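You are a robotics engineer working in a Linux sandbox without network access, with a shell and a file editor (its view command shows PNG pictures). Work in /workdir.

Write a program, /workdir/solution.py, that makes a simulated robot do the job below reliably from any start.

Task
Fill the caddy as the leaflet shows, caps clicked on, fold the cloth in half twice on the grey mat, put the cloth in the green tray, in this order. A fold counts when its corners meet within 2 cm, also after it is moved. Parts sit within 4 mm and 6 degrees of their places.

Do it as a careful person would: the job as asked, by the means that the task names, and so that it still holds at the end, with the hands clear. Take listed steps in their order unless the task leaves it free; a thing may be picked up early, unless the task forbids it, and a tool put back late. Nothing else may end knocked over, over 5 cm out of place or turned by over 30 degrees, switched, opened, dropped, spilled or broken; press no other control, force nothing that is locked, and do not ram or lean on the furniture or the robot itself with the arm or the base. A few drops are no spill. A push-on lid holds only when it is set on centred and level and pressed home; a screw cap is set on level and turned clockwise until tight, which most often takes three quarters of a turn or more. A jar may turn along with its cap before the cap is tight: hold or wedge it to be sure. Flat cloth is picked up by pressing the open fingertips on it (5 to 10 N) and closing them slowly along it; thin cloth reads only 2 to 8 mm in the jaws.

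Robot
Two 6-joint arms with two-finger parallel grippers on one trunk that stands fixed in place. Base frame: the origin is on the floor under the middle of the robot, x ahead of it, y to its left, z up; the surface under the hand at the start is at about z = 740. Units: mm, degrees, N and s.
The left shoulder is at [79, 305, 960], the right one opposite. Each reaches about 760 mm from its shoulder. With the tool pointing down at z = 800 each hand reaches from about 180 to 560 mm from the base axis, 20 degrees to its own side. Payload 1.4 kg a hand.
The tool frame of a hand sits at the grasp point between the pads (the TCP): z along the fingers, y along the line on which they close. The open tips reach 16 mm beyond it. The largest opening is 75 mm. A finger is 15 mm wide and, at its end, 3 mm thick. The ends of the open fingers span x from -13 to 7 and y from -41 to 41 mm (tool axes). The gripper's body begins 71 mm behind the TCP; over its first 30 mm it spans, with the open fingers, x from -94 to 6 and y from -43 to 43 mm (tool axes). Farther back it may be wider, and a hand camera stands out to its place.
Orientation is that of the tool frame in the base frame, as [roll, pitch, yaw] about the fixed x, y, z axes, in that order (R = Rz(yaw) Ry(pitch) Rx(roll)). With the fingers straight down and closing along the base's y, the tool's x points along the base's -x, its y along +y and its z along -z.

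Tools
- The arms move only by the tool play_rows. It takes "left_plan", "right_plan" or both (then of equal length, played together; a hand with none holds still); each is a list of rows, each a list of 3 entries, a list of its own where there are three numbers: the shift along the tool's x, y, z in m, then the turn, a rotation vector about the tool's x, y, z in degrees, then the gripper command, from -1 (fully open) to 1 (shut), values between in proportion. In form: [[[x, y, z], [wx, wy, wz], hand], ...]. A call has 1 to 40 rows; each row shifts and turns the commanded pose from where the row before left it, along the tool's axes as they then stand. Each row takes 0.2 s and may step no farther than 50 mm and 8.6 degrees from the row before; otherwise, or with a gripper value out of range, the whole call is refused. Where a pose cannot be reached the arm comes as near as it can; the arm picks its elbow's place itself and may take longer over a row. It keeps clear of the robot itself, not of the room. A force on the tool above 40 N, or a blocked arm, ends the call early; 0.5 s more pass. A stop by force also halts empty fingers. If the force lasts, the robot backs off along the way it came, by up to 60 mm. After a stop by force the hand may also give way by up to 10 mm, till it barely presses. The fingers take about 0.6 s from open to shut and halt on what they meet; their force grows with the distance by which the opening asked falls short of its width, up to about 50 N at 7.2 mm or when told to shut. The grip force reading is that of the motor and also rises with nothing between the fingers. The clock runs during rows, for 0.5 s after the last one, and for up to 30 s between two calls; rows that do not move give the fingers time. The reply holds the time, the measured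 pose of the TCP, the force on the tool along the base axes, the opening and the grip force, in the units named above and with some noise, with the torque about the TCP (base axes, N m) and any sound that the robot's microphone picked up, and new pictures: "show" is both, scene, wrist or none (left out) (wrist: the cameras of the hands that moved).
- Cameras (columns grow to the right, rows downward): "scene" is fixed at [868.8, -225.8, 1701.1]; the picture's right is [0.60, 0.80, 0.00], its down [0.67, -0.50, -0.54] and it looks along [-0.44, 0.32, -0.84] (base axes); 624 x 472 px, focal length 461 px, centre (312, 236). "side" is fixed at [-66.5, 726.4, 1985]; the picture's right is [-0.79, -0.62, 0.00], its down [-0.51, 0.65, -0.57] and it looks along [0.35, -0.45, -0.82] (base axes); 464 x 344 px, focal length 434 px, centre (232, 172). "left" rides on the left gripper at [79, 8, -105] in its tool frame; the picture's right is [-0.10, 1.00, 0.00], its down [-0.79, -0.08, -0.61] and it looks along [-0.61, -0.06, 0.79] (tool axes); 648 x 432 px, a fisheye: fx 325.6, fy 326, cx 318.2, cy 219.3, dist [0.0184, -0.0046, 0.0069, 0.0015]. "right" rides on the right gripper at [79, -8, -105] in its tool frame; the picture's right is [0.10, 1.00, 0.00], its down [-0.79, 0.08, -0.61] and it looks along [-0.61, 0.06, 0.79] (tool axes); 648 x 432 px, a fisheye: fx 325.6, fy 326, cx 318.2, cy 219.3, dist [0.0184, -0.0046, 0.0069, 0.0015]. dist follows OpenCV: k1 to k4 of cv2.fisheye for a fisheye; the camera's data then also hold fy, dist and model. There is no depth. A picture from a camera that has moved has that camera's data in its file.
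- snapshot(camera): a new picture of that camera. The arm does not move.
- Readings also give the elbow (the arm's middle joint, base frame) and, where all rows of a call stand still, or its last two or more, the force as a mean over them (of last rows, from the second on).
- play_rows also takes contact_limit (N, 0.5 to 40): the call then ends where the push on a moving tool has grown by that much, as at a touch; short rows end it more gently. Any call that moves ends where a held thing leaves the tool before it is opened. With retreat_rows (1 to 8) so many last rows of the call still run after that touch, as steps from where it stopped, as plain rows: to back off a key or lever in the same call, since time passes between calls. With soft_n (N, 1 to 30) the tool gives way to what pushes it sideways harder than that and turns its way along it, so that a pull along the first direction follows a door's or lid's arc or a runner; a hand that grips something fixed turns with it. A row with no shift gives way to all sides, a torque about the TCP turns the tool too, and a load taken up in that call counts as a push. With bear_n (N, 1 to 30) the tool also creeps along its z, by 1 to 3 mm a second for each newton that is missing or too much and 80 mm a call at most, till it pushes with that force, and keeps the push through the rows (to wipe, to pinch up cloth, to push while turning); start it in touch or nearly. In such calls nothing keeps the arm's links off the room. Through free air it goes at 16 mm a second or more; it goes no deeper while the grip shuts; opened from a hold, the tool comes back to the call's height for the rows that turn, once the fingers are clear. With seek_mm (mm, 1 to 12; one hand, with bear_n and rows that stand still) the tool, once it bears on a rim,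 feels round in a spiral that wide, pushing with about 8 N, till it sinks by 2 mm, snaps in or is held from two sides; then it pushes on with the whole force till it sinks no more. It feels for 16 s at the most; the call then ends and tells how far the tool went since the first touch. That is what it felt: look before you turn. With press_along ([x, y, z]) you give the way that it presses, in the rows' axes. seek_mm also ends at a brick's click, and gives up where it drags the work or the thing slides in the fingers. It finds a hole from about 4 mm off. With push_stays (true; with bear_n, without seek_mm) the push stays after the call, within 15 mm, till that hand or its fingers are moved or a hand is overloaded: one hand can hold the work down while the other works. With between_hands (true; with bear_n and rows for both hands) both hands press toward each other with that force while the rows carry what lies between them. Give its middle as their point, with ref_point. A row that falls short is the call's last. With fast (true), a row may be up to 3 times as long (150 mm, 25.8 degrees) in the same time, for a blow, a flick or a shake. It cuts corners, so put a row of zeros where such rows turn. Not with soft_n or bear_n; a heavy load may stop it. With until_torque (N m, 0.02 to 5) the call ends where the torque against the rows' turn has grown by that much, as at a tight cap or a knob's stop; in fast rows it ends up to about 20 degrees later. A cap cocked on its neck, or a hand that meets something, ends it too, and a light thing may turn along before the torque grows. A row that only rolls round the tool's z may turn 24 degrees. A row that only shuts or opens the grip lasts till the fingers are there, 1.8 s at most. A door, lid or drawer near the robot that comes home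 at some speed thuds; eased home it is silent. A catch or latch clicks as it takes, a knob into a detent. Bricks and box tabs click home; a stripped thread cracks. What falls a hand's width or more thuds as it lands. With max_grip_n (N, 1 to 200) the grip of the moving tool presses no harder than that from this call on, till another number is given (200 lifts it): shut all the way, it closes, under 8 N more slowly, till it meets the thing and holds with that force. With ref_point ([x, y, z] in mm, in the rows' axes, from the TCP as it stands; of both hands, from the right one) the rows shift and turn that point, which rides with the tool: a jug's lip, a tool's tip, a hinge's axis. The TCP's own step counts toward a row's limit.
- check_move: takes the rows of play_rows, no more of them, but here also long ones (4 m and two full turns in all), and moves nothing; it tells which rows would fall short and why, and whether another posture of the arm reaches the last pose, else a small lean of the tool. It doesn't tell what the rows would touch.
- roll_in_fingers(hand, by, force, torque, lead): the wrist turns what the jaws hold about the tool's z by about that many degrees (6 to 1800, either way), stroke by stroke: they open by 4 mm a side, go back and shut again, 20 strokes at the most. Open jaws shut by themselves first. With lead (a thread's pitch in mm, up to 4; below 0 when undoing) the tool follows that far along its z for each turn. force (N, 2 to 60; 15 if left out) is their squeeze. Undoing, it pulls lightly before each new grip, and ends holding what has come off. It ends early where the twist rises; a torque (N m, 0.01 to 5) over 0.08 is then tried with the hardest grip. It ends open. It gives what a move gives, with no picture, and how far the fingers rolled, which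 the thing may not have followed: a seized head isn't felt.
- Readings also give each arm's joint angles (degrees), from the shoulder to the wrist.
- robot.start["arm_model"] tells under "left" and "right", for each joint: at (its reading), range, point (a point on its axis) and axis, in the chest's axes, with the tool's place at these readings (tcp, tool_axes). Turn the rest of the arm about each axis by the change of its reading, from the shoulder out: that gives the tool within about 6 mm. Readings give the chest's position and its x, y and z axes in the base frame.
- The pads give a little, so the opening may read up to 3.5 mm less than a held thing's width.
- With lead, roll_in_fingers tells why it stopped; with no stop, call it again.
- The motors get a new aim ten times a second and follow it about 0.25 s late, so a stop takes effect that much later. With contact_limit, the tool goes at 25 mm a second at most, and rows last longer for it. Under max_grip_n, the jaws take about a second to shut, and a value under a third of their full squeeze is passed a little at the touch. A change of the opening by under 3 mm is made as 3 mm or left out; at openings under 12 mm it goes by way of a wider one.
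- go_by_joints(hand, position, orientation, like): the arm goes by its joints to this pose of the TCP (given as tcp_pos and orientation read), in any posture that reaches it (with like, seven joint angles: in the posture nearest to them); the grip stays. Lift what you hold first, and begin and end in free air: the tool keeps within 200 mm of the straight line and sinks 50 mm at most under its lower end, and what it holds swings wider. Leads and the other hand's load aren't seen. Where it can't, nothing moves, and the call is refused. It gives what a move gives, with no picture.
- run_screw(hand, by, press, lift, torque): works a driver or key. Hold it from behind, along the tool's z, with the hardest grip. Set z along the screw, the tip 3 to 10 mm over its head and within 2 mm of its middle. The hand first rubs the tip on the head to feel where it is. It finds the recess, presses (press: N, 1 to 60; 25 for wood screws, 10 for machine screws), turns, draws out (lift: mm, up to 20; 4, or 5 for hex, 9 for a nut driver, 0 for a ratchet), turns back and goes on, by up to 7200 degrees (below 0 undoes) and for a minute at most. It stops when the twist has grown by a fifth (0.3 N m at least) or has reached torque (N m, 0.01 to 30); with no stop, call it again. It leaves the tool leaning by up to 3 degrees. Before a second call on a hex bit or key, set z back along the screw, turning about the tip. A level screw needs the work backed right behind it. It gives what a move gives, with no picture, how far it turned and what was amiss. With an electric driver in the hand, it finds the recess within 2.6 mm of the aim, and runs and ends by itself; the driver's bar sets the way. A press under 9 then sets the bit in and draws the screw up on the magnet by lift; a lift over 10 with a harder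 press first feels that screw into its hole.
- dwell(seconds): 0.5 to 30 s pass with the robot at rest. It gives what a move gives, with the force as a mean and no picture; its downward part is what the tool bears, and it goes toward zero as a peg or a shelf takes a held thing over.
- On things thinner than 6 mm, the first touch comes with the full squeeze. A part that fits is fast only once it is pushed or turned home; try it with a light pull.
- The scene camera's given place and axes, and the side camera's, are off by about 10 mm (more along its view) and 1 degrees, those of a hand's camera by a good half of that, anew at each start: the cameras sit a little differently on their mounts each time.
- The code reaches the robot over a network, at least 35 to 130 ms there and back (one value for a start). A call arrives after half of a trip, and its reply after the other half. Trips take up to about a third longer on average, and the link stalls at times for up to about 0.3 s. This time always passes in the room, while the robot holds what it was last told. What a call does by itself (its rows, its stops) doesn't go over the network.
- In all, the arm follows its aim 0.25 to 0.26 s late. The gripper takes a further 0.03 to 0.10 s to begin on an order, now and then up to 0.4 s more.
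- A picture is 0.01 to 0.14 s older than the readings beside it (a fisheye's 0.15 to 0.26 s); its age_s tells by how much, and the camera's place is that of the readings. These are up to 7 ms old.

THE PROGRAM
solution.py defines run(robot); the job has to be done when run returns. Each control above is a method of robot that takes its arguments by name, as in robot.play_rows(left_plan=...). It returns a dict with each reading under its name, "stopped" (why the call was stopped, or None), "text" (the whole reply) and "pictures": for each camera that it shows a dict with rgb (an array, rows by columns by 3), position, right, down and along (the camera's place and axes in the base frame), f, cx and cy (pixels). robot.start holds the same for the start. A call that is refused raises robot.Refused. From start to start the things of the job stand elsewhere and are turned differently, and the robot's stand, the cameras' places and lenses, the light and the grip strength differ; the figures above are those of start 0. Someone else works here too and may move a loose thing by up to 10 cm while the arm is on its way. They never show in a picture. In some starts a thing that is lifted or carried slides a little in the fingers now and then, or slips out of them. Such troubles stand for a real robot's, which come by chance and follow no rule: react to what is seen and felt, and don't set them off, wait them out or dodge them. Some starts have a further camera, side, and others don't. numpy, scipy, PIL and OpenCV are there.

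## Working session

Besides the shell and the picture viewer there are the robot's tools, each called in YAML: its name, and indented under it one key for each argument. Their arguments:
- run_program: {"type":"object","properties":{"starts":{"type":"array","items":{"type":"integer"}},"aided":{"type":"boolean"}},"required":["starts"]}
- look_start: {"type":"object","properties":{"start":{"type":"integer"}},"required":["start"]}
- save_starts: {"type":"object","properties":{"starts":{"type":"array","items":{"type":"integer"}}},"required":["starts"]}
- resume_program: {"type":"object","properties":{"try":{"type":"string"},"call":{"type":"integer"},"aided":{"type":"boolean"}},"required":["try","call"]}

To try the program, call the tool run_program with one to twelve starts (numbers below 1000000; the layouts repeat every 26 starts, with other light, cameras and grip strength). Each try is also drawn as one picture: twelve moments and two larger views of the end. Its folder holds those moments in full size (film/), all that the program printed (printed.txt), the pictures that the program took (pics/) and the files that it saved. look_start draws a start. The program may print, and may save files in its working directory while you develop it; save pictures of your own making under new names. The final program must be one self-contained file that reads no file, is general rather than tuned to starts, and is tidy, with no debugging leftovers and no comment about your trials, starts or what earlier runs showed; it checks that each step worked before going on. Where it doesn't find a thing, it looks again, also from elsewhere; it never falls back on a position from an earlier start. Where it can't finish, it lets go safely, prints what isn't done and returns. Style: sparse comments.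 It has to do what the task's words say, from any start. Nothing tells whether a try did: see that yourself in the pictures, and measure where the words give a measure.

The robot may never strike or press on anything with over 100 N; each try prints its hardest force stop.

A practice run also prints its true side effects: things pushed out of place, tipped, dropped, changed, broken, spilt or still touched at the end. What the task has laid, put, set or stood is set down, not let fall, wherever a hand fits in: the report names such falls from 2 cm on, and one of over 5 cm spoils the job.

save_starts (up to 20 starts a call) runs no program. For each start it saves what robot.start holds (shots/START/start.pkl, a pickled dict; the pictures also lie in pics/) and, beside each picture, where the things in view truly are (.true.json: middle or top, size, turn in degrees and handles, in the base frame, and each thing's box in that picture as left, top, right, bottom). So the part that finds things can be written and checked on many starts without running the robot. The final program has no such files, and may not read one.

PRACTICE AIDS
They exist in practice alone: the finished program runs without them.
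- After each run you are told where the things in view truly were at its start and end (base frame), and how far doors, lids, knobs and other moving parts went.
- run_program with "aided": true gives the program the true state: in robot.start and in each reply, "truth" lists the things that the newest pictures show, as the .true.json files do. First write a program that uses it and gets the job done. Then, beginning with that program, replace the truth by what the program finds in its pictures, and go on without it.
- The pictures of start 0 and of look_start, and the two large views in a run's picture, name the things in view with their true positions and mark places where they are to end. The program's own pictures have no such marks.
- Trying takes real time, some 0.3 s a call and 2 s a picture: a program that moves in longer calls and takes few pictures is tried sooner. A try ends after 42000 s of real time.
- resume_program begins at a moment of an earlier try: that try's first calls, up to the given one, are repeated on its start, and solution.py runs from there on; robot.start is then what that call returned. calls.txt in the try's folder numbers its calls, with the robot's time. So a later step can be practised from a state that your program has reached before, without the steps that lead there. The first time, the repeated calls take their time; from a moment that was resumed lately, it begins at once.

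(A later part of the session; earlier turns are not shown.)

run_program:
  starts: [0,2,3,4,5,12,14,18,20,23]
  aided: true

```text
start 0: the program ran to its end; ended at 366 s after 185 calls; force stops 0; side effects: none; picture: runs/145_start0/film.png
truly, at the start (base frame, mm): marker caddy middle [598.0, 318.0, 764.0], turned 62.0 degrees; black marker middle [373.0, 447.0, 755.0], turned -90.0 degrees; blue marker middle [373.0, 535.0, 755.0], turned -90.0 degrees; red marker middle [373.0, 405.0, 755.0], turned -90.0 degrees; green marker middle [373.0, 491.0, 755.0], turned -90.0 degrees; board eraser middle [590.0, 507.0, 755.0], turned 161.0 degrees; board spray bottle middle [312.0, 299.0, 798.0], turned 27.0 degrees; black marker cap middle [473.0, 379.0, 750.0], turned 96.0 degrees; blue marker cap middle [448.0, 322.0, 750.0], turned 25.0 degrees; red marker cap middle [458.0, 271.0, 750.0], turned -10.0 degrees; green marker cap middle [359.0, 366.0, 750.0], turned -173.0 degrees; cloth middle [445.0, 37.0, 744.0], its own corners [[273.0, 169.0, 741.0], [312.0, -134.0, 743.0], [617.0, -90.0, 743.0], [580.0, 196.0, 743.0]], 99% lying open; grey mat top [484.0, 45.0, 742.0], turned -90.0 degrees; tray top [589.0, -276.0, 744.0], turned -92.0 degrees
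truly, at the end (base frame, mm): marker caddy middle [598.0, 318.0, 764.0], turned 62.0 degrees; black marker middle [373.0, 447.0, 755.0], turned -90.0 degrees; blue marker middle [373.0, 535.0, 755.0], turned -90.0 degrees; red marker middle [373.0, 405.0, 755.0], turned -90.0 degrees; green marker middle [373.0, 491.0, 755.0], turned -90.0 degrees; board eraser middle [590.0, 507.0, 755.0], turned 161.0 degrees; board spray bottle middle [643.0, 362.0, 805.0], turned -64.0 degrees; black marker cap middle [473.0, 379.0, 750.0], turned 96.0 degrees; blue marker cap middle [448.0, 322.0, 750.0], turned 25.0 degrees; red marker cap middle [458.0, 271.0, 750.0], turned -10.0 degrees; green marker cap middle [359.0, 366.0, 750.0], turned -173.0 degrees; cloth middle [582.0, -275.0, 750.0], its own corners [[659.0, -355.0, 751.0], [648.0, -349.0, 748.0], [648.0, -349.0, 745.0], [630.0, -338.0, 752.0]], 26% lying open; grey mat top [484.0, 45.0, 742.0], turned -90.0 degrees; tray top [569.0, -277.0, 744.0], turned -96.0 degrees
calls 185 real 642

start 2: the program ran to its end; ended at 336 s after 171 calls; force stops 0; side effects: none; picture: runs/145_start2/film.png
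truly, at the start (base frame, mm): marker caddy middle [621.0, 293.0, 763.0], turned 115.0 degrees; black marker middle [373.0, 397.0, 755.0], turned -90.0 degrees; blue marker middle [373.0, 485.0, 755.0], turned -90.0 degrees; red marker middle [373.0, 355.0, 755.0], turned -90.0 degrees; green marker middle [373.0, 441.0, 755.0], turned -90.0 degrees; board eraser middle [516.0, 470.0, 755.0], turned 110.0 degrees; board spray bottle middle [448.0, 219.0, 798.0], turned 57.0 degrees; black marker cap middle [411.0, 278.0, 750.0], turned 159.0 degrees; blue marker cap middle [315.0, 304.0, 750.0], turned 10.0 degrees; red marker cap middle [389.0, 217.0, 750.0], turned 65.0 degrees; green marker cap middle [287.0, 60.0, 751.0], turned -91.0 degrees; cloth middle [471.0, -35.0, 744.0], its own corners [[303.0, 101.0, 743.0], [333.0, -202.0, 743.0], [639.0, -167.0, 743.0], [611.0, 120.0, 743.0]], 99% lying open; grey mat top [484.0, -5.0, 742.0], turned -90.0 degrees; tray top [602.0, -321.0, 744.0], turned -103.0 degrees
truly, at the end (base frame, mm): marker caddy middle [621.0, 293.0, 763.0], turned 115.0 degrees; black marker middle [373.0, 397.0, 755.0], turned -90.0 degrees; blue marker middle [373.0, 485.0, 755.0], turned -90.0 degrees; red marker middle [373.0, 355.0, 755.0], turned -90.0 degrees; green marker middle [373.0, 441.0, 755.0], turned -90.0 degrees; board eraser middle [516.0, 470.0, 755.0], turned 110.0 degrees; board spray bottle middle [612.0, 357.0, 804.0], turned 70.0 degrees; black marker cap middle [411.0, 278.0, 750.0], turned 159.0 degrees; blue marker cap middle [315.0, 304.0, 750.0], turned 10.0 degrees; red marker cap middle [389.0, 217.0, 750.0], turned 65.0 degrees; green marker cap middle [285.0, 56.0, 751.0], turned -104.0 degrees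; cloth middle [459.0, -70.0, 752.0], its own corners [[305.0, -16.0, 743.0], [503.0, -143.0, 757.0], [505.0, -210.0, 743.0], [581.0, 74.0, 743.0]], 55% lying open; grey mat top [484.0, -5.0, 742.0], turned -90.0 degrees; tray top [602.0, -321.0, 744.0], turned -103.0 degrees; leaflet middle [882.0, 180.0, 873.0], turned -83.0 degrees
calls 171 real 458

start 3: the program ran to its end; ended at 345 s after 163 calls; force stops 0; side effects: none; picture: runs/145_start3/film.png
truly, at the start (base frame, mm): marker caddy middle [557.0, 248.0, 763.0], turned -171.0 degrees; black marker middle [373.0, 397.0, 755.0], turned -90.0 degrees; blue marker middle [373.0, 485.0, 755.0], turned -90.0 degrees; red marker middle [373.0, 355.0, 755.0], turned -90.0 degrees; green marker middle [373.0, 441.0, 755.0], turned -90.0 degrees; board eraser middle [669.0, 444.0, 755.0], turned 115.0 degrees; board spray bottle middle [512.0, 400.0, 798.0], turned -144.0 degrees; black marker cap middle [531.0, 483.0, 750.0], turned 92.0 degrees; blue marker cap middle [363.0, 272.0, 750.0], turned -70.0 degrees; red marker cap middle [464.0, 522.0, 750.0], turned -166.0 degrees; green marker cap middle [273.0, 469.0, 750.0], turned 80.0 degrees; cloth middle [473.0, -29.0, 744.0], its own corners [[293.0, 92.0, 743.0], [351.0, -208.0, 743.0], [652.0, -145.0, 743.0], [598.0, 139.0, 743.0]], 99% lying open; grey mat top [484.0, -5.0, 742.0], turned -90.0 degrees; tray top [680.0, -327.0, 744.0], turned -90.0 degrees
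truly, at the end (base frame, mm): marker caddy middle [557.0, 248.0, 763.0], turned -171.0 degrees; black marker middle [373.0, 397.0, 755.0], turned -90.0 degrees; blue marker middle [373.0, 485.0, 755.0], turned -90.0 degrees; red marker middle [373.0, 355.0, 755.0], turned -90.0 degrees; green marker middle [373.0, 441.0, 755.0], turned -90.0 degrees; board eraser middle [669.0, 444.0, 755.0], turned 115.0 degrees; board spray bottle middle [512.0, 400.0, 798.0], turned -144.0 degrees; black marker cap middle [531.0, 483.0, 750.0], turned 92.0 degrees; blue marker cap middle [363.0, 272.0, 750.0], turned -70.0 degrees; red marker cap middle [464.0, 522.0, 750.0], turned -166.0 degrees; green marker cap middle [273.0, 469.0, 750.0], turned 80.0 degrees; cloth middle [677.0, -340.0, 748.0], its own corners [[754.0, -413.0, 749.0], [737.0, -418.0, 751.0], [750.0, -409.0, 746.0], [751.0, -400.0, 757.0]], 27% lying open; grey mat top [484.0, -5.0, 742.0], turned -90.0 degrees; tray top [675.0, -330.0, 744.0], turned -91.0 degrees
calls 163 real 642

start 4: the program ran to its end; ended at 441 s after 205 calls; force stops 0; side effects: none; picture: runs/145_start4/film.png
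truly, at the start (base frame, mm): marker caddy middle [601.0, 348.0, 763.0], turned 131.0 degrees; black marker middle [373.0, 447.0, 755.0], turned -90.0 degrees; blue marker middle [373.0, 535.0, 755.0], turned -90.0 degrees; red marker middle [373.0, 405.0, 755.0], turned -90.0 degrees; green marker middle [373.0, 491.0, 755.0], turned -90.0 degrees; board eraser middle [580.0, 525.0, 755.0], turned 60.0 degrees; board spray bottle middle [388.0, 284.0, 798.0], turned -156.0 degrees; black marker cap middle [320.0, 331.0, 750.0], turned -85.0 degrees; blue marker cap middle [431.0, 357.0, 750.0], turned -128.0 degrees; red marker cap middle [476.0, 251.0, 751.0], turned 85.0 degrees; green marker cap middle [487.0, 554.0, 750.0], turned 136.0 degrees; cloth middle [511.0, 55.0, 744.0], its own corners [[341.0, 189.0, 743.0], [376.0, -115.0, 743.0], [681.0, -74.0, 743.0], [648.0, 213.0, 743.0]], 99% lying open; grey mat top [484.0, 45.0, 742.0], turned -90.0 degrees; tray top [662.0, -274.0, 744.0], turned -88.0 degrees
truly, at the end (base frame, mm): marker caddy middle [601.0, 348.0, 763.0], turned 131.0 degrees; black marker middle [373.0, 447.0, 755.0], turned -90.0 degrees; blue marker middle [373.0, 535.0, 755.0], turned -90.0 degrees; red marker middle [373.0, 405.0, 755.0], turned -90.0 degrees; green marker middle [373.0, 491.0, 755.0], turned -90.0 degrees; board eraser middle [580.0, 525.0, 755.0], turned 60.0 degrees; board spray bottle middle [575.0, 407.0, 804.0], turned -101.0 degrees; black marker cap middle [320.0, 331.0, 750.0], turned -85.0 degrees; blue marker cap middle [431.0, 357.0, 750.0], turned -128.0 degrees; red marker cap middle [476.0, 251.0, 751.0], turned 85.0 degrees; green marker cap middle [487.0, 554.0, 750.0], turned 136.0 degrees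; cloth middle [585.0, -265.0, 759.0], its own corners [[710.0, -328.0, 756.0], [597.0, -142.0, 743.0], [568.0, -117.0, 743.0], [678.0, -323.0, 768.0]], 34% lying open; grey mat top [484.0, 45.0, 742.0], turned -90.0 degrees; tray top [649.0, -286.0, 744.0], turned -93.0 degrees
calls 205 real 740

start 5: the program ran to its end; ended at 287 s after 143 calls; force stops 0; side effects: none; picture: runs/145_start5/film.png
truly, at the start (base frame, mm): marker caddy middle [531.0, 163.0, 764.0], turned -99.0 degrees; black marker middle [323.0, 297.0, 755.0], turned -90.0 degrees; blue marker middle [323.0, 385.0, 755.0], turned -90.0 degrees; red marker middle [323.0, 255.0, 755.0], turned -90.0 degrees; green marker middle [323.0, 341.0, 755.0], turned -90.0 degrees; board eraser middle [517.0, 336.0, 755.0], turned -20.0 degrees; board spray bottle middle [419.0, 202.0, 798.0], turned -156.0 degrees; black marker cap middle [343.0, 101.0, 751.0], turned 99.0 degrees; blue marker cap middle [231.0, 158.0, 750.0], turned -84.0 degrees; red marker cap middle [426.0, 338.0, 750.0], turned -93.0 degrees; green marker cap middle [353.0, 176.0, 750.0], turned -27.0 degrees; cloth middle [416.0, -91.0, 744.0], its own corners [[245.0, 42.0, 743.0], [282.0, -262.0, 743.0], [587.0, -219.0, 743.0], [552.0, 67.0, 746.0]], 99% lying open; grey mat top [434.0, -105.0, 742.0], turned -90.0 degrees; tray top [625.0, -400.0, 744.0], turned -85.0 degrees
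truly, at the end (base frame, mm): marker caddy middle [531.0, 163.0, 764.0], turned -99.0 degrees; black marker middle [323.0, 297.0, 755.0], turned -90.0 degrees; blue marker middle [323.0, 385.0, 755.0], turned -90.0 degrees; red marker middle [323.0, 255.0, 755.0], turned -90.0 degrees; green marker middle [323.0, 341.0, 755.0], turned -90.0 degrees; board eraser middle [517.0, 336.0, 755.0], turned -20.0 degrees; board spray bottle middle [419.0, 202.0, 798.0], turned -156.0 degrees; black marker cap middle [343.0, 101.0, 751.0], turned 99.0 degrees; blue marker cap middle [231.0, 158.0, 750.0], turned -84.0 degrees; red marker cap middle [426.0, 338.0, 750.0], turned -93.0 degrees; green marker cap middle [353.0, 176.0, 750.0], turned -27.0 degrees; cloth middle [623.0, -404.0, 749.0], its own corners [[693.0, -460.0, 750.0], [697.0, -485.0, 756.0], [700.0, -484.0, 749.0], [680.0, -459.0, 752.0]], 28% lying open; grey mat top [434.0, -105.0, 742.0], turned -90.0 degrees; tray top [620.0, -409.0, 744.0], turned -87.0 degrees
calls 143 real 551

start 12: the program ran to its end; ended at 396 s after 193 calls; force stops 0; side effects: none; picture: runs/145_start12/film.png
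truly, at the start (base frame, mm): marker caddy middle [571.0, 362.0, 763.0], turned -6.0 degrees; black marker middle [423.0, 497.0, 755.0], turned -90.0 degrees; blue marker middle [423.0, 585.0, 755.0], turned -90.0 degrees; red marker middle [423.0, 455.0, 755.0], turned -90.0 degrees; green marker middle [423.0, 541.0, 755.0], turned -90.0 degrees; board eraser middle [563.0, 501.0, 755.0], turned -7.0 degrees; board spray bottle middle [325.0, 233.0, 798.0], turned 72.0 degrees; black marker cap middle [327.0, 352.0, 750.0], turned 163.0 degrees; blue marker cap middle [429.0, 307.0, 750.0], turned -158.0 degrees; red marker cap middle [325.0, 452.0, 750.0], turned -124.0 degrees; green marker cap middle [723.0, 469.0, 750.0], turned -174.0 degrees; cloth middle [534.0, 95.0, 744.0], its own corners [[363.0, 227.0, 743.0], [400.0, -76.0, 743.0], [705.0, -32.0, 743.0], [670.0, 253.0, 743.0]], 99% lying open; grey mat top [534.0, 95.0, 742.0], turned -90.0 degrees; tray top [695.0, -223.0, 744.0], turned -107.0 degrees
truly, at the end (base frame, mm): marker caddy middle [571.0, 362.0, 763.0], turned -6.0 degrees; black marker middle [423.0, 497.0, 755.0], turned -90.0 degrees; blue marker middle [423.0, 585.0, 755.0], turned -90.0 degrees; red marker middle [423.0, 455.0, 755.0], turned -90.0 degrees; green marker middle [423.0, 541.0, 755.0], turned -90.0 degrees; board eraser middle [563.0, 501.0, 755.0], turned -7.0 degrees; board spray bottle middle [628.0, 336.0, 804.0], turned 20.0 degrees; black marker cap middle [327.0, 352.0, 750.0], turned 163.0 degrees; blue marker cap middle [429.0, 307.0, 750.0], turned -158.0 degrees; red marker cap middle [325.0, 452.0, 750.0], turned -124.0 degrees; green marker cap middle [723.0, 469.0, 750.0], turned -174.0 degrees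; cloth middle [665.0, -241.0, 748.0], its own corners [[723.0, -331.0, 752.0], [717.0, -332.0, 747.0], [718.0, -325.0, 745.0], [723.0, -308.0, 754.0]], 27% lying open; grey mat top [534.0, 95.0, 742.0], turned -90.0 degrees; tray top [671.0, -224.0, 744.0], turned -107.0 degrees
calls 193 real 645

start 14: the program ran to its end; ended at 351 s after 158 calls; force stops 0; side effects: none; picture: runs/145_start14/film.png
truly, at the start (base frame, mm): marker caddy middle [522.0, 297.0, 763.0], turned -86.0 degrees; black marker middle [373.0, 347.0, 755.0], turned -90.0 degrees; blue marker middle [373.0, 435.0, 755.0], turned -90.0 degrees; red marker middle [373.0, 305.0, 755.0], turned -90.0 degrees; green marker middle [373.0, 391.0, 755.0], turned -90.0 degrees; board eraser middle [652.0, 215.0, 755.0], turned -85.0 degrees; board spray bottle middle [535.0, 440.0, 798.0], turned 80.0 degrees; black marker cap middle [367.0, 246.0, 750.0], turned -37.0 degrees; blue marker cap middle [290.0, 194.0, 750.0], turned 41.0 degrees; red marker cap middle [377.0, 160.0, 750.0], turned 153.0 degrees; green marker cap middle [428.0, 218.0, 750.0], turned -153.0 degrees; cloth middle [520.0, -78.0, 744.0], its own corners [[362.0, 70.0, 743.0], [370.0, -235.0, 743.0], [678.0, -221.0, 743.0], [671.0, 67.0, 743.0]], 99% lying open; grey mat top [484.0, -55.0, 742.0], turned -90.0 degrees; tray top [715.0, -398.0, 744.0], turned -92.0 degrees
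truly, at the end (base frame, mm): marker caddy middle [522.0, 297.0, 763.0], turned -86.0 degrees; black marker middle [373.0, 347.0, 755.0], turned -90.0 degrees; blue marker middle [373.0, 435.0, 755.0], turned -90.0 degrees; red marker middle [373.0, 305.0, 755.0], turned -90.0 degrees; green marker middle [373.0, 391.0, 755.0], turned -90.0 degrees; board eraser middle [652.0, 215.0, 755.0], turned -85.0 degrees; board spray bottle middle [535.0, 440.0, 798.0], turned 80.0 degrees; black marker cap middle [367.0, 246.0, 750.0], turned -37.0 degrees; blue marker cap middle [290.0, 194.0, 750.0], turned 41.0 degrees; red marker cap middle [377.0, 160.0, 750.0], turned 153.0 degrees; green marker cap middle [428.0, 218.0, 750.0], turned -153.0 degrees; cloth middle [620.0, -375.0, 760.0], its own corners [[740.0, -452.0, 765.0], [618.0, -272.0, 741.0], [593.0, -251.0, 742.0], [721.0, -455.0, 774.0]], 34% lying open; grey mat top [484.0, -55.0, 742.0], turned -90.0 degrees; tray top [689.0, -393.0, 744.0], turned -93.0 degrees
calls 158 real 639

start 18: the program ran to its end; ended at 436 s after 213 calls; force stops 0; side effects: none; picture: runs/145_start18/film.png
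truly, at the start (base frame, mm): marker caddy middle [691.0, 256.0, 763.0], turned 2.0 degrees; black marker middle [473.0, 397.0, 755.0], turned -90.0 degrees; blue marker middle [473.0, 485.0, 755.0], turned -90.0 degrees; red marker middle [473.0, 355.0, 755.0], turned -90.0 degrees; green marker middle [473.0, 441.0, 755.0], turned -90.0 degrees; board eraser middle [718.0, 420.0, 755.0], turned 51.0 degrees; board spray bottle middle [516.0, 222.0, 798.0], turned 91.0 degrees; black marker cap middle [392.0, 222.0, 750.0], turned -145.0 degrees; blue marker cap middle [440.0, 222.0, 750.0], turned -79.0 degrees; red marker cap middle [358.0, 466.0, 750.0], turned -42.0 degrees; green marker cap middle [533.0, 302.0, 750.0], turned -52.0 degrees; cloth middle [584.0, -5.0, 744.0], its own corners [[413.0, 127.0, 743.0], [450.0, -176.0, 743.0], [755.0, -132.0, 743.0], [720.0, 153.0, 743.0]], 99% lying open; grey mat top [584.0, -5.0, 742.0], turned -90.0 degrees; tray top [759.0, -339.0, 744.0], turned -96.0 degrees
truly, at the end (base frame, mm): marker caddy middle [691.0, 256.0, 763.0], turned 2.0 degrees; black marker middle [473.0, 397.0, 755.0], turned -90.0 degrees; blue marker middle [473.0, 485.0, 755.0], turned -90.0 degrees; red marker middle [473.0, 355.0, 755.0], turned -90.0 degrees; green marker middle [473.0, 441.0, 755.0], turned -90.0 degrees; board eraser middle [718.0, 420.0, 755.0], turned 51.0 degrees; board spray bottle middle [752.0, 237.0, 804.0], turned 2.0 degrees; black marker cap middle [392.0, 222.0, 750.0], turned -145.0 degrees; blue marker cap middle [440.0, 222.0, 750.0], turned -79.0 degrees; red marker cap middle [358.0, 466.0, 750.0], turned -42.0 degrees; green marker cap middle [533.0, 302.0, 750.0], turned -52.0 degrees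; cloth middle [732.0, -354.0, 749.0], its own corners [[805.0, -436.0, 755.0], [787.0, -439.0, 745.0], [783.0, -425.0, 745.0], [811.0, -420.0, 755.0]], 29% lying open; grey mat top [584.0, -5.0, 742.0], turned -90.0 degrees; tray top [727.0, -338.0, 744.0], turned -97.0 degrees
calls 213 real 702

start 20: the program ran to its end; ended at 262 s after 123 calls; force stops 0; side effects: wb cloth is still touched; picture: runs/145_start20/film.png
truly, at the start (base frame, mm): marker caddy middle [478.0, 255.0, 763.0], turned -85.0 degrees; black marker middle [323.0, 347.0, 755.0], turned -90.0 degrees; blue marker middle [323.0, 435.0, 755.0], turned -90.0 degrees; red marker middle [323.0, 305.0, 755.0], turned -90.0 degrees; green marker middle [323.0, 391.0, 755.0], turned -90.0 degrees; board eraser middle [468.0, 405.0, 755.0], turned 8.0 degrees; board spray bottle middle [364.0, 215.0, 798.0], turned -176.0 degrees; black marker cap middle [289.0, 151.0, 750.0], turned 169.0 degrees; blue marker cap middle [383.0, 150.0, 750.0], turned 16.0 degrees; red marker cap middle [564.0, 329.0, 750.0], turned -90.0 degrees; green marker cap middle [579.0, 263.0, 750.0], turned -129.0 degrees; cloth middle [396.0, -65.0, 744.0], its own corners [[214.0, 51.0, 741.0], [278.0, -247.0, 743.0], [578.0, -176.0, 743.0], [517.0, 106.0, 743.0]], 99% lying open; grey mat top [434.0, -55.0, 742.0], turned -90.0 degrees; tray top [592.0, -380.0, 744.0], turned -102.0 degrees
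truly, at the end (base frame, mm): marker caddy middle [459.0, 279.0, 763.0], turned -84.0 degrees; black marker middle [323.0, 347.0, 755.0], turned -90.0 degrees; blue marker middle [323.0, 435.0, 755.0], turned -90.0 degrees; red marker middle [323.0, 305.0, 755.0], turned -90.0 degrees; green marker middle [323.0, 391.0, 755.0], turned -90.0 degrees; board eraser middle [468.0, 405.0, 755.0], turned 8.0 degrees; board spray bottle middle [444.0, 217.0, 804.0], turned 176.0 degrees; black marker cap middle [289.0, 151.0, 750.0], turned 169.0 degrees; blue marker cap middle [383.0, 150.0, 750.0], turned 16.0 degrees; red marker cap middle [564.0, 329.0, 750.0], turned -90.0 degrees; green marker cap middle [579.0, 263.0, 750.0], turned -129.0 degrees; cloth middle [365.0, -62.0, 752.0], its own corners [[350.0, 38.0, 770.0], [423.0, -177.0, 765.0], [473.0, -199.0, 743.0], [391.0, 98.0, 743.0]], 44% lying open; grey mat top [434.0, -55.0, 742.0], turned -90.0 degrees; tray top [592.0, -380.0, 744.0], turned -102.0 degrees; green tray middle [592.0, -380.0, 755.0], turned -102.0 degrees; blue charging module middle [509.0, -540.0, 762.0], turned -87.0 degrees
calls 123 real 551

start 23: the program ran to its end; ended at 306 s after 153 calls; force stops 0; side effects: none; picture: runs/145_start23/film.png
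truly, at the start (base frame, mm): marker caddy middle [540.0, 184.0, 763.0], turned -91.0 degrees; black marker middle [373.0, 297.0, 755.0], turned -90.0 degrees; blue marker middle [373.0, 385.0, 755.0], turned -90.0 degrees; red marker middle [373.0, 255.0, 755.0], turned -90.0 degrees; green marker middle [373.0, 341.0, 755.0], turned -90.0 degrees; board eraser middle [633.0, 368.0, 755.0], turned -149.0 degrees; board spray bottle middle [518.0, 320.0, 798.0], turned -155.0 degrees; black marker cap middle [306.0, 106.0, 750.0], turned 169.0 degrees; blue marker cap middle [408.0, 153.0, 750.0], turned 133.0 degrees; red marker cap middle [688.0, 108.0, 750.0], turned 177.0 degrees; green marker cap middle [425.0, 99.0, 750.0], turned -174.0 degrees; cloth middle [439.0, -120.0, 744.0], its own corners [[269.0, 13.0, 741.0], [304.0, -290.0, 743.0], [609.0, -248.0, 743.0], [576.0, 38.0, 743.0]], 99% lying open; grey mat top [484.0, -105.0, 742.0], turned -90.0 degrees; tray top [595.0, -416.0, 744.0], turned -98.0 degrees
truly, at the end (base frame, mm): marker caddy middle [540.0, 184.0, 763.0], turned -91.0 degrees; black marker middle [373.0, 297.0, 755.0], turned -90.0 degrees; blue marker middle [373.0, 385.0, 755.0], turned -90.0 degrees; red marker middle [373.0, 255.0, 755.0], turned -90.0 degrees; green marker middle [373.0, 341.0, 755.0], turned -90.0 degrees; board eraser middle [633.0, 368.0, 755.0], turned -149.0 degrees; board spray bottle middle [518.0, 320.0, 798.0], turned -155.0 degrees; black marker cap middle [306.0, 106.0, 750.0], turned 169.0 degrees; blue marker cap middle [408.0, 153.0, 750.0], turned 133.0 degrees; red marker cap middle [688.0, 108.0, 750.0], turned 177.0 degrees; green marker cap middle [425.0, 99.0, 750.0], turned -174.0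 degrees; cloth middle [589.0, -426.0, 750.0], its own corners [[646.0, -518.0, 749.0], [652.0, -501.0, 752.0], [644.0, -514.0, 747.0], [635.0, -492.0, 754.0]], 27% lying open; grey mat top [484.0, -105.0, 742.0], turned -90.0 degrees; tray top [586.0, -420.0, 744.0], turned -99.0 degrees
calls 153 real 596
```

```bash
cd /workdir && ./cy.sh 145 | cut -c1-150; for s in 0 3 4 5 12 14 18 23; do ./tw.sh 145 8 | grep -A8 "start$s$" | sed -E 's/ xy [0-9]+//; s/ right tilt/ t/; s/inner slid//; s/opening//' | grep -v "^gripped" | tr '\n' ' '; echo; done; ./cv.sh 8 '145_start[0345]/v_*[kd].jpg' '145_start1*/v_*[kd].jpg' '145_start23/v_*[kd].jpg'; ls runs/145_start3 | grep v_ | tr '\n' ' '
```

```text
0: d1 l7/2.1 r2/1.9 F1 3,-10,2|-7,3,10 l9/1.9 l8/2.5 F2 12,0,2|1,3,1|-23,7,5 S36 t32 r12/1.9 l37 d29 f35 STOW 12,-4,6|0,0,3|-19,8,7 S34 t29
2: d1 l18/1.9 r5/2.6 F1 -276,-90,0|-2,67,14 l6/0.0 l7/0.0 l7/0.0 STUCK the two left corners could not be picked up
3: d1 l4/1.7 r4/2.5 F1 -3,-8,2|-6,4,10 l8/3.1 F2 5,5,10|-3,2,8|-3,8,13 S16 t22 r9/0.0 r9/0.0 r9/1.7 l31 d32 f24 STOW 4,-4,3|-12,-10,5|0,9,11 S24 t27
4: d1 l2/1.5 r1/1.9 F1 -6,-9,2|-6,1,10 l11/2.5 F2 11,-7,0|3,11,2|-19,21,15 S43 t38 r9/1.5 l66 STOW 32,2,-12|34,-18,0
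5: d5 l6/4.4 r4/2.5 F1 4,-13,11|-11,-1,9 r9/3.0 F2 -6,9,5|-5,0,5|-19,13,7 S24 t38 r9/1.8 l26 d34 f34 STOW -8,24,1|-3,-1,7|-21,24,3 S32 t29
12: d5 l3/1.6 r2/2.0 F1 -6,-9,2|-11,1,8 l9/2.0 F2 2,-3,5|-1,-6,5|-13,11,9 S21 t33 r15/2.7 l36 d29 f26 STOW 7,-4,7|1,-7,2|-0,18,9 S26 t22
14: d1 l2/2.0 r2/2.4 F1 -4,-10,11|-4,5,10 l9/2.2 F2 1,-1,6|2,0,5|-18,16,11 S26 t29 r9/1.7 l35 STOW 19,5,-9|27,-18,-1
18: d5 STUCK stopped in row 4 (left hand): the held thing l2/1.9 r2/1.9 F1 -7,-12,14|-13,4,10 l17/3.3 F2 12,-7,0|-1,-2,2|-3,10,17 S28 t27 r24/4.1 l29 
20: d5 l8/1.2 r8/2.6 l8/0.0 l12/0.0 l9/0.0 l2/3.8 STUCK the cloth is out of reach
23: d5 l7/0.0 r1/4.3 l6/1.7 F1 0,-9,16|-3,7,12 r22/3.4 F2 4,-4,5|5,12,8|-18,14,9 S29 t30 r8/2.4 l37 d31 f24 STOW 3,-4,2|6,14,5|-13,20,7 S29 t29
runs/145_start0 stack 12,0,2|1,3,1|-23,7,5|S36 top 32 50.4 err 0.1,-0.1 0.1,-1.3  pinch t 12 z -0.4 -1.0 -> -1.2  -20.9  1.9 lifted 7,-6,10|-1,2,1|-27,7,14|S37 top 62 1.9  down 5,-3,12|-2,2,0|-21,9,11|S29 top 30 1.9  freed 13,-0,9|-0,1,7|-19,11,18|S35 top 29 27.9  patted 12,-4,8|0,0,4|-19,8,8|S34 top 29 0.0  patted 12,-4,6|0,0,3|-19,8,7|S34 top 29 0.0  
runs/145_start3 stack 9,1,10|0,-1,7|1,4,11|S13 top 22 49.8 err 3.4,-6.2 4.1,-7.6  pinch t 9 z -0.1 -0.8 -> -0.6  -21.0  1.7 lifted 1,0,9|-16,2,14|-8,17,25|S31 top 70 1.7  down -1,1,9|-15,-4,8|-10,22,20|S32 top 32 1.7  freed 0,-4,6|-19,-6,5|-1,9,7|S24 top 27 27.7  patted 3,-4,2|-12,-9,4|-1,9,10|S22 top 27 0.0  patted 3,-4,2|-12,-9,4|0,9,10|S23 top 27 0.0  
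runs/145_start4 stack 11,-7,0|3,11,2|-19,21,15|S43 top 38 50.2 err 1.4,0.8 2.9,-1.0  pinch t 9 z 0.5 -0.1 -> -0.4  -21.5  1.5 lifted 10,-9,47|-0,7,8|-28,30,51|S66 top 61 1.5  down 32,-37,-10|23,-13,0|288 264 top 51 1.5  freed 34,-32,-8|23,-13,0|286 265 top 50 28.5  patted 30,-22,-8|23,-13,0|278 268 top 50 0.0  patted 30,-20,-9|23,-13,0|277 268 top 51 0.0  
runs/145_start5 stack -6,9,5|-5,0,5|-19,13,7|S24 top 38 43.7 49.9 err 1.3,-0.4 -0.0,-3.6  pinch t 9 z 0.5 -0.5 -> -0.3  -19.5  1.8 lifted -6,8,3|-2,2,2|-21,13,8|S26 top 54 43.7 1.8  down -7,24,5|-2,3,1|-20,26,10|S34 top 30 43.7 1.8  freed -6,25,2|-3,-0,8|-20,26,6|S34 top 29 43.7 27.8  patted -6,25,1|-3,-0,7|-19,25,4|S32 top 29 43.7 0.0  patted -6,25,1|-4,-0,7|-19,25,3|S32 top 29 43.7 0.0  
runs/145_start12 stack 2,-3,5|-1,-6,5|-13,11,9|S21 top 33 50.3 err 0.9,-0.8 4.2,-5.5  pinch t 15 z -1.5 -1.5 -> -1.6  -24.4  2.7 lifted 2,-1,17|1,-1,1|-17,18,25|S36 top 68 2.7  down 0,2,16|1,-1,2|-9,23,15|S29 top 32 2.0  freed 3,-5,24|0,-7,13|-4,17,20|S26 top 27 27.7  patted 7,-4,8|1,-7,2|-1,17,8|S25 top 23 0.0  patted 7,-5,7|1,-7,2|-1,17,8|S25 top 23 0.0  
runs/145_start14 stack 1,-1,6|2,0,5|-18,16,11|S26 top 29 44.0 49.8 err 2.1,0.2 4.2,-3.5  pinch t 9 z 0.2 -0.7 -> -0.8  -19.7  1.7 lifted 2,-3,7|-4,1,4|-19,18,23|S35 top 66 44.0 1.7  down 18,-16,-7|20,-16,0|270 271 top 47 44.0 1.4  freed 22,-9,-10|21,-16,0|267 272 top 47 44.0 27.5  patted 20,-14,-5|21,-16,0|271 273 top 47 44.0 0.0  patted 20,-14,-9|21,-16,0|270 273 top 47 44.0 0.0  
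runs/145_start18 stack 12,-7,0|-1,-2,2|-3,10,17|S28 top 27 49.6 err -1.4,-0.5 -2.2,-5.5  pinch t 24 z -0.2 -0.8 -> -0.3  -34.7  4.1 lifted 10,-10,12|3,-4,0|-3,2,28|S29 top 72 3.7  down 13,-12,21|10,-9,6|-3,1,32|S32 top 37 3.3  freed 20,-10,24|7,-11,8|20,9,23|S33 top 27 27.4  patted 24,-6,14|9,-10,2|24,10,22|S34 top 25 0.0  patted 25,-6,13|9,-10,1|25,11,21|S34 top 24 0.0  
runs/145_start23 stack 4,-4,5|5,12,8|-18,14,9|S29 top 30 42.5 49.9 err 2.4,0.8 7.1,-2.8  pinch t 8 z -0.5 -0.8 -> -0.7  -23.4  2.4 lifted -3,3,9|3,15,2|-27,18,17|S37 top 67 42.5 2.4  down -5,4,8|5,13,1|-17,23,11|S31 top 30 42.5 2.2  freed 3,1,3|5,12,-2|-14,17,6|S24 top 29 42.5 28.3  patted 3,-2,1|5,15,4|-12,21,7|S29 top 29 42.5 0.0  patted 3,-3,1|5,15,4|-13,20,6|S28 top 29 42.5 0.0  
v_014_end-left.jpg v_022_end-right.jpg v_034_far-left.jpg v_035_far-right.jpg v_037_far-left.jpg v_038_far-right.jpg v_040_far-left.jpg v_041_far-right.jpg v_048_combed.jpg v_052_opened.jpg v_053_opened.jpg v_059_end-left.jpg v_068_raised.jpg v_075_combed.jpg v_098_stack.jpg v_110_stack.jpg v_122_stack.jpg v_131_lifted.jpg v_135_freed.jpg v_143_patted.jpg v_151_patted.jpg 
```

```bash
cd /workdir && ls dev/old7*; diff <(sed -n '1,/def left_behind/p' dev/old7_cloth.txt) <(sed -n '1,/def left_behind/p' src/m_cloth.py) | cut -c1-220; diff <(sed -n '1,/def straddle/p' dev/old7_pinch.txt) <(sed -n '1,/def straddle/p' src/l_pinch.py) | cut -c1-220; for r in 126_start{0,3,4,12,14} 145_start{0,3,4,5,12,14,18,23}; do echo -n "$r "; sed -n '/FOLD_ONCE/,/FOLD_AGAIN/p' runs/$r/out.txt | grep -E "pinch|inset|laid|combed|raised" | tail -5 | sed -E 's/ +/ /g; s/, /,/g; s/\| /|/g; s/ [0-9]+ c3 [^|]*\|/ /; s/SPREAD.*//; s/pinch \w+ tilt//; s/inner slid//; s/opening//; s/(raised [^|]*)\|.*/\1/' | tr '\n' ' '; echo; done
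```

```text
dev/old7_cloth.txt
dev/old7_pinch.txt
58c58
<     def unroll(self, hinges, depth, layers):
---
>     def unroll(self, hinges, depth, layers, iron=3):
60c60
<         low, wide, comb = 5 + 2 * layers, depth + 8, depth - K('comb', 12)
---
>         low, wide, comb = 5 + 2 * layers, min(depth + 8, 44 if layers < 4 else 30), depth - K('comb', 12)
74,75c74,76
<         self.carry(poses((comb, 1 - low)), 4, free=False)
<         self.play({arm: np.linspace(arm.order, self.bearing_on(arm, -3 * UP, TIP), 4)[1:] for arm in hinges})
---
>         if iron:
>             self.carry(poses((comb, 1 - low)), 4, free=False)
>             self.play({arm: np.linspace(arm.order, self.bearing_on(arm, -iron * UP, TIP), 4)[1:] for arm in hinges})
79c80
<         """Each hand takes a near corner and they pull the edge between them taut; returns how far ahead and left of its corner each grips."""
---
>         """Each hand takes a near corner and they pull the edge between them taut."""
97c98,99
<                     return insets
---
>                     self.insets, self.span = insets, norm(self.tip(self.left) - self.tip(self.right))
>                     return
122a125,132
>     def stretched(self, edge, back, up, yaw):
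>         """Where each hand holds its corner, and the way it faces, so far back and up from where the held edge is to lie."""
>         return {arm: ((edge * Pose([-back - self.insets[arm][0], HAND[arm.side] * self.span / 2 - K('bias', 3), up])).p,
>                       edge.R @ heading(HAND[arm.side] * yaw)) for arm in self.arms}
> 
>     def spread(self, edge, *vias):
>         self.carry({arm: [self.holding(arm, *self.stretched(edge, *via)[arm]) for via in vias] for arm in self.arms}, 12, free=False)
> 
128,132c138
<         insets = self.take_corners(self.near_corners())
<         span = norm(self.tip(self.left) - self.tip(self.right))
<         spot = lambda arm, edge, back, up: (edge * Pose([-back - insets[arm][0], HAND[arm.side] * span / 2 - K('bias', 3), up])).p
<         way = lambda arm, edge, yaw: rot(2, HAND[arm.side] * yaw) @ edge.R[:, 0]
<         move = lambda edge, *vias: self.carry({arm: [self.holding(arm, spot(arm, edge, back, up), way(arm, edge, yaw)) for back, up, yaw in vias] for arm in self.arms}, 12, free=False)
---
>         self.take_corners(self.near_corners())
135c141
<         move(goal, (50, 235, 0))
---
>         self.spread(goal, (50, 235, 0))
137,138c143,144
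<         move(goal * flat(-np.clip(miss[0], 10, 70), -np.clip(miss[1], -30, 30), 0), (50, 235, 0), (105, 165, 0))
<         move(self.far_corners(corners, 70), (135, 130, 10), (65, 62, 32))
---
>         self.spread(goal * flat(-np.clip(miss[0], 10, 70), -np.clip(miss[1], -30, 30), 0), (50, 235, 0), (105, 165, 0))
>         self.spread(self.far_corners(corners, 70), (135, 130, 10), (65, 62, 32))
140,141c146,147
<         move(edge, (20, 22, 45))
<         self.unroll({arm: (spot(arm, edge, K('short', 4), 0), way(arm, edge, 45)) for arm in self.arms}, max(map(norm, insets.values())), 1)
---
>         self.spread(edge, (20, 22, 45))
>         self.unroll(self.stretched(edge, K('short', 4), 0, 45), max(map(norm, self.insets.values())), 1)
4c4,5
< THICK = {1: 1.5, 2: 2.2}
---
> THICK = {1: 1.5, 2: 2.2, 4: 3.3}
> PRESS = {1: (2, 8), 2: (1.5, 3.5), 4: (3.5, 10)}
106c107
<         goal = arm.tool().shifted(height * UP)
---
>         goal = self.tip(arm) + height * UP
109c110,115
<                 return self.glide(arm, goal)
---
>                 return self.nudge(arm, goal - self.tip(arm), TIP, 3)
> 
>     def release(self, arm, width):
>         for _ in range(3):
>             with suppress(Slipped):
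>                 return self.grip([arm], width, 4)
127c133
<         self.touch(arm, tool, 2 * way - 8 * UP if layers == 1 else K('side', 1.5) * way - K('f2', 3.5) * UP)
---
>         self.touch(arm, tool, PRESS[layers] @ np.array([way, -UP]))
126_start0   8 z -0.5 2.3 -> 1.8  -0.0  2.3 raised -3,1,10  inset -25 25 laid18 -31,24,22|-2,-1,10|-29,23,12| combed 7,-2,2|0,-3,2|-11,8,7| 
126_start3   8 z -0.1 2.5 -> 2.1  -0.5  2.8 raised 0,-1,1  inset -24 25 laid25 -23,26,17|-7,5,11|-24,22,11| combed -3,7,9|-6,4,9|-13,13,13| 
126_start4   10 z -1.2 1.8 -> 0.9  -1.7  3.2 raised 2,-3,3  inset -24 25 laid12 -18,26,14|-0,1,10|-22,21,11| combed 5,4,4|3,-2,4|-8,8,5| 
126_start12   9 z 0.3 2.8 -> 2.7  1.3  2.0 raised 1,-2,-3  inset -28 25 laid20 -25,24,14|0,-7,8|-30,22,17| combed 1,-1,4|1,-8,4|-5,2,6| 
126_start14   8 z -0.7 2.1 -> 2.0  -0.3  2.8 raised 1,-1,2  inset -26 24 laid27 -23,28,17|-2,3,11|-25,23,13| combed 2,4,6|0,0,6|-9,9,7| 
145_start0   8 z -0.5 2.1 -> 1.6  0.5  2.5 raised 11,-13,17  inset -32 33 laid15 -26,44,36|-2,6,10|-39,28,20| combed 12,1,2|0,4,2|-23,6,5| 
145_start3   8 z 0.4 2.9 -> 2.0  -0.3  3.1 raised 1,-3,3  inset -24 24 laid25 -21,26,20|-5,4,10|-21,21,11| combed 6,5,8|-3,1,7|-4,8,8| 
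145_start4   11 z -1.3 1.3 -> 1.0  -0.9  2.5 raised 1,-3,10  inset -26 25 laid12 -23,29,16|-1,13,11|-26,24,5| combed 5,-4,21|1,12,8|-19,21,15| 
145_start5   9 z -0.3 2.6 -> 1.5  1.4  3.0 raised 4,-4,7  inset -24 27 laid0 -23,26,25|-7,2,9|-29,22,18| combed -6,9,5|-6,0,6|-19,13,7| 
145_start12   9 z 0.4 3.0 -> 2.4  -0.3  2.0 raised 0,-1,-3  inset -28 24 laid23 -26,22,14|-2,-5,9|-29,20,15| combed 1,-2,6|-2,-6,6|-13,11,9| 
145_start14   9 z -0.6 2.2 -> 1.7  -0.3  2.2 raised 0,-2,1  inset -27 25 laid27 -26,29,12|0,2,10|-29,25,10| combed 1,-1,8|2,0,6|-18,16,11| 
145_start18   17 z -0.3 2.4 -> 1.0  1.6  3.3 raised -2,-1,16  inset -23 26 laid39 -29,31,25|-4,0,11|-24,22,11| combed 12,-7,1|-1,-3,2|-2,8,13| 
145_start23   22 z -0.6 2.3 -> 1.2  -1.9  3.4 raised 10,-6,15  inset -20 28 laid0 -15,33,29|-1,14,15|-24,23,14| combed 4,-4,6|5,12,8|-17,14,9| 
```

```bash
cd /workdir; cat > zo.sh <<'E'
#!/bin/bash
# zo.sh cols globs : zoom on the cloth's tip in wrist pictures
python3 - "$@" <<'PY'
import glob,cv2,sys,numpy as np
from mont import mont
F=[f for g in sys.argv[2:] for f in sorted(glob.glob('runs/'+g))];ims=[]
for f in F:
    im=cv2.imread(f)[30:270,204:444];l=cv2.cvtColor(im,cv2.COLOR_BGR2LAB);l[...,0]=cv2.createCLAHE(4,(2,2)).apply(l[...,0])
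    ims.append(cv2.resize(cv2.cvtColor(l,cv2.COLOR_LAB2BGR),(330,330),interpolation=cv2.INTER_CUBIC))
mont(ims,int(sys.argv[1]),'tmp/a.png',1,[f[5:8]+'.'+f.split('/')[1].split('start')[1]+f.split('/')[-1][5:-4] for f in F])
PY
E
chmod +x zo.sh; ./zo.sh 4 145_start{0,4,5,12,14,18,23}'/v_*stack*' '145_start3/v_098*'
```

```text
(no output)
```

View /workdir/tmp/a.png

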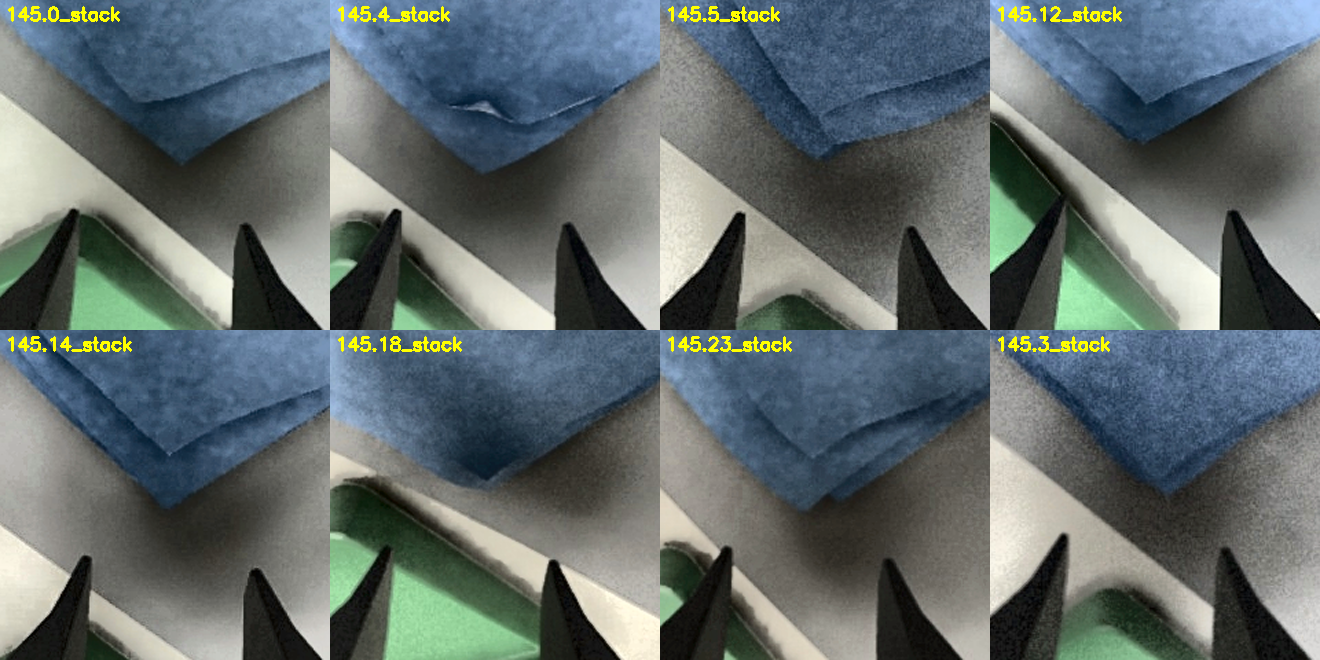

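```bash
cd /workdir && ./cv.sh 6 145_start{0,4,5,12,14,3}'/s_*fold_again*' 145_start{0,4,5,12,14,3}'/s_*fold_once*' 145_start{0,4,5,12,14,3}'/s_*stow*'; python3 - <<'E'
import cv2
im=cv2.imread('/workdir/tmp/a.png');l=cv2.cvtColor(im,cv2.COLOR_BGR2LAB);l[...,0]=cv2.createCLAHE(5,(12,6)).apply(l[...,0]);cv2.imwrite('/workdir/tmp/a.png',cv2.resize(cv2.cvtColor(l,cv2.COLOR_LAB2BGR),None,fx=.85,fy=.85))
E
```

```text
(no output)
```

View /workdir/tmp/a.png

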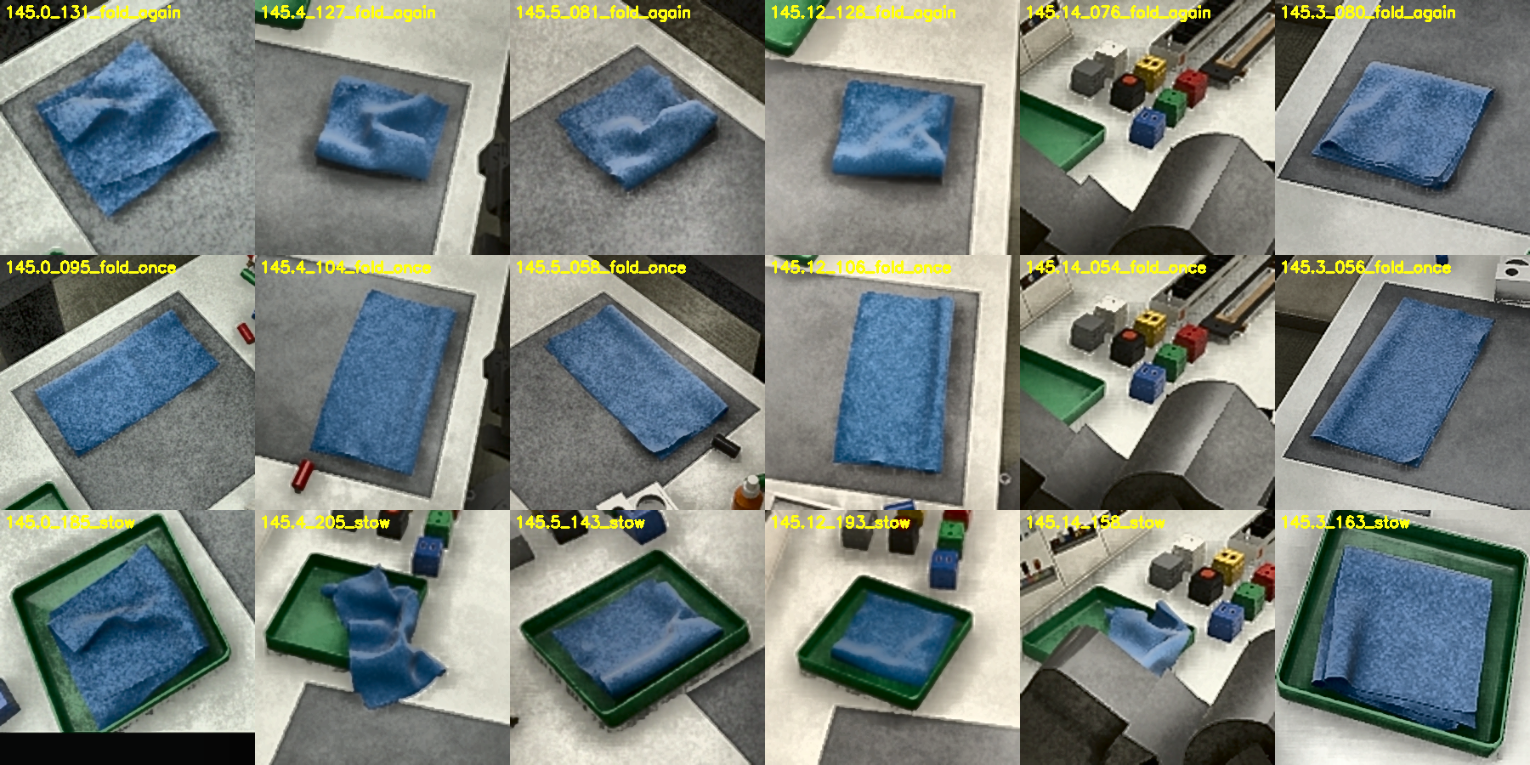

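```bash
cd /workdir; cat > dev/sm.py <<'E'
def _smooth(b):
    arm, (corner, edges) = b.right, b.stack; out = unit(sum(edges)); arm.facing = -1
    pose = lambda spot, width, also=(): b.posture(arm, spot, np.cross(UP, out), -1, [0], 8, width, [40 * UP, *also], (0, -8, 8, -16, 16))
    def show(tag):
        b.hover(arm, pose(corner - 10 * out, 50), 50); b.tell('.' + tag, None, b.look(arm))
    show('before')
    for act in K('acts', 'C'):
        if act == 'A':
            for back in (165, 120, 75):
                tool = pose(corner - back * out + 5 * UP, 55); b.hover(arm, tool, 55); b.touch(arm, tool, -3 * UP); b.relax(arm); b.rise(arm); b.tell('.pat%d' % back)
        if act == 'B':
            tool = pose(corner - 150 * out + 9 * UP, 30, [135 * out]); b.hover(arm, tool, 30); b.glide(arm, tool); b.settle(arm, (tool * Pose(TIP)).p, TIP, 1)
            for k in (45, 90, 135): b.carry({arm: [tool.shifted(k * out)]}, 8, free=False); b.tell('.stroke%d' % k)
            b.rise(arm)
        if act == 'C':
            C = b.corners(); shift = level(C[2] - 3 * out - C[3], 0)
            if norm(shift) < 6: continue
            tool = pose(level(C[3] - 28 * out, MAT + 4), 0); b.hover(arm, tool, 0); b.touch(arm, tool, -K('fs', 1.) * UP); t0 = b.tip(arm); b.tell('.press %.1f' % (t0[2] - MAT))
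            for _ in range(3):
                miss = level(t0 + shift - b.tip(arm), 0)
                if norm(miss) < 2.5: break
                b.play({arm: arm.order + np.outer([.33, .67, 1], b.sideways(arm, miss))})
            b.tell('.slid%s%s' % (shift[:2].round(), (b.tip(arm) - t0).round())); b.relax(arm); b.rise(arm)
        show(act)
Folder.smooth = _smooth
E
python3 - <<'E'
from ed import sub
sub('src/m_cloth.py',"-1, [0], 8, 50, [40 * UP]","-1, [0], K('pitch', 8), 50, [40 * UP]")
sub('src/m_cloth.py',"pitch=8 + up","pitch=K('pitch', 8) + up")
sub('src/m_cloth.py',"K('pats', (24, 10))","K('pats', (20,))")
sub('src/m_cloth.py',"K('d', 3)","K('d', 6)")
E
S="steps=['fold_once','fold_again','smooth','stow'],pitch=27"; ./var.sh none "[dict($S,acts='ACC'),dict($S,acts='BCC'),dict($S,acts='CCA')]" dbg cdbg sm cgo
```

```text
(no output)
```

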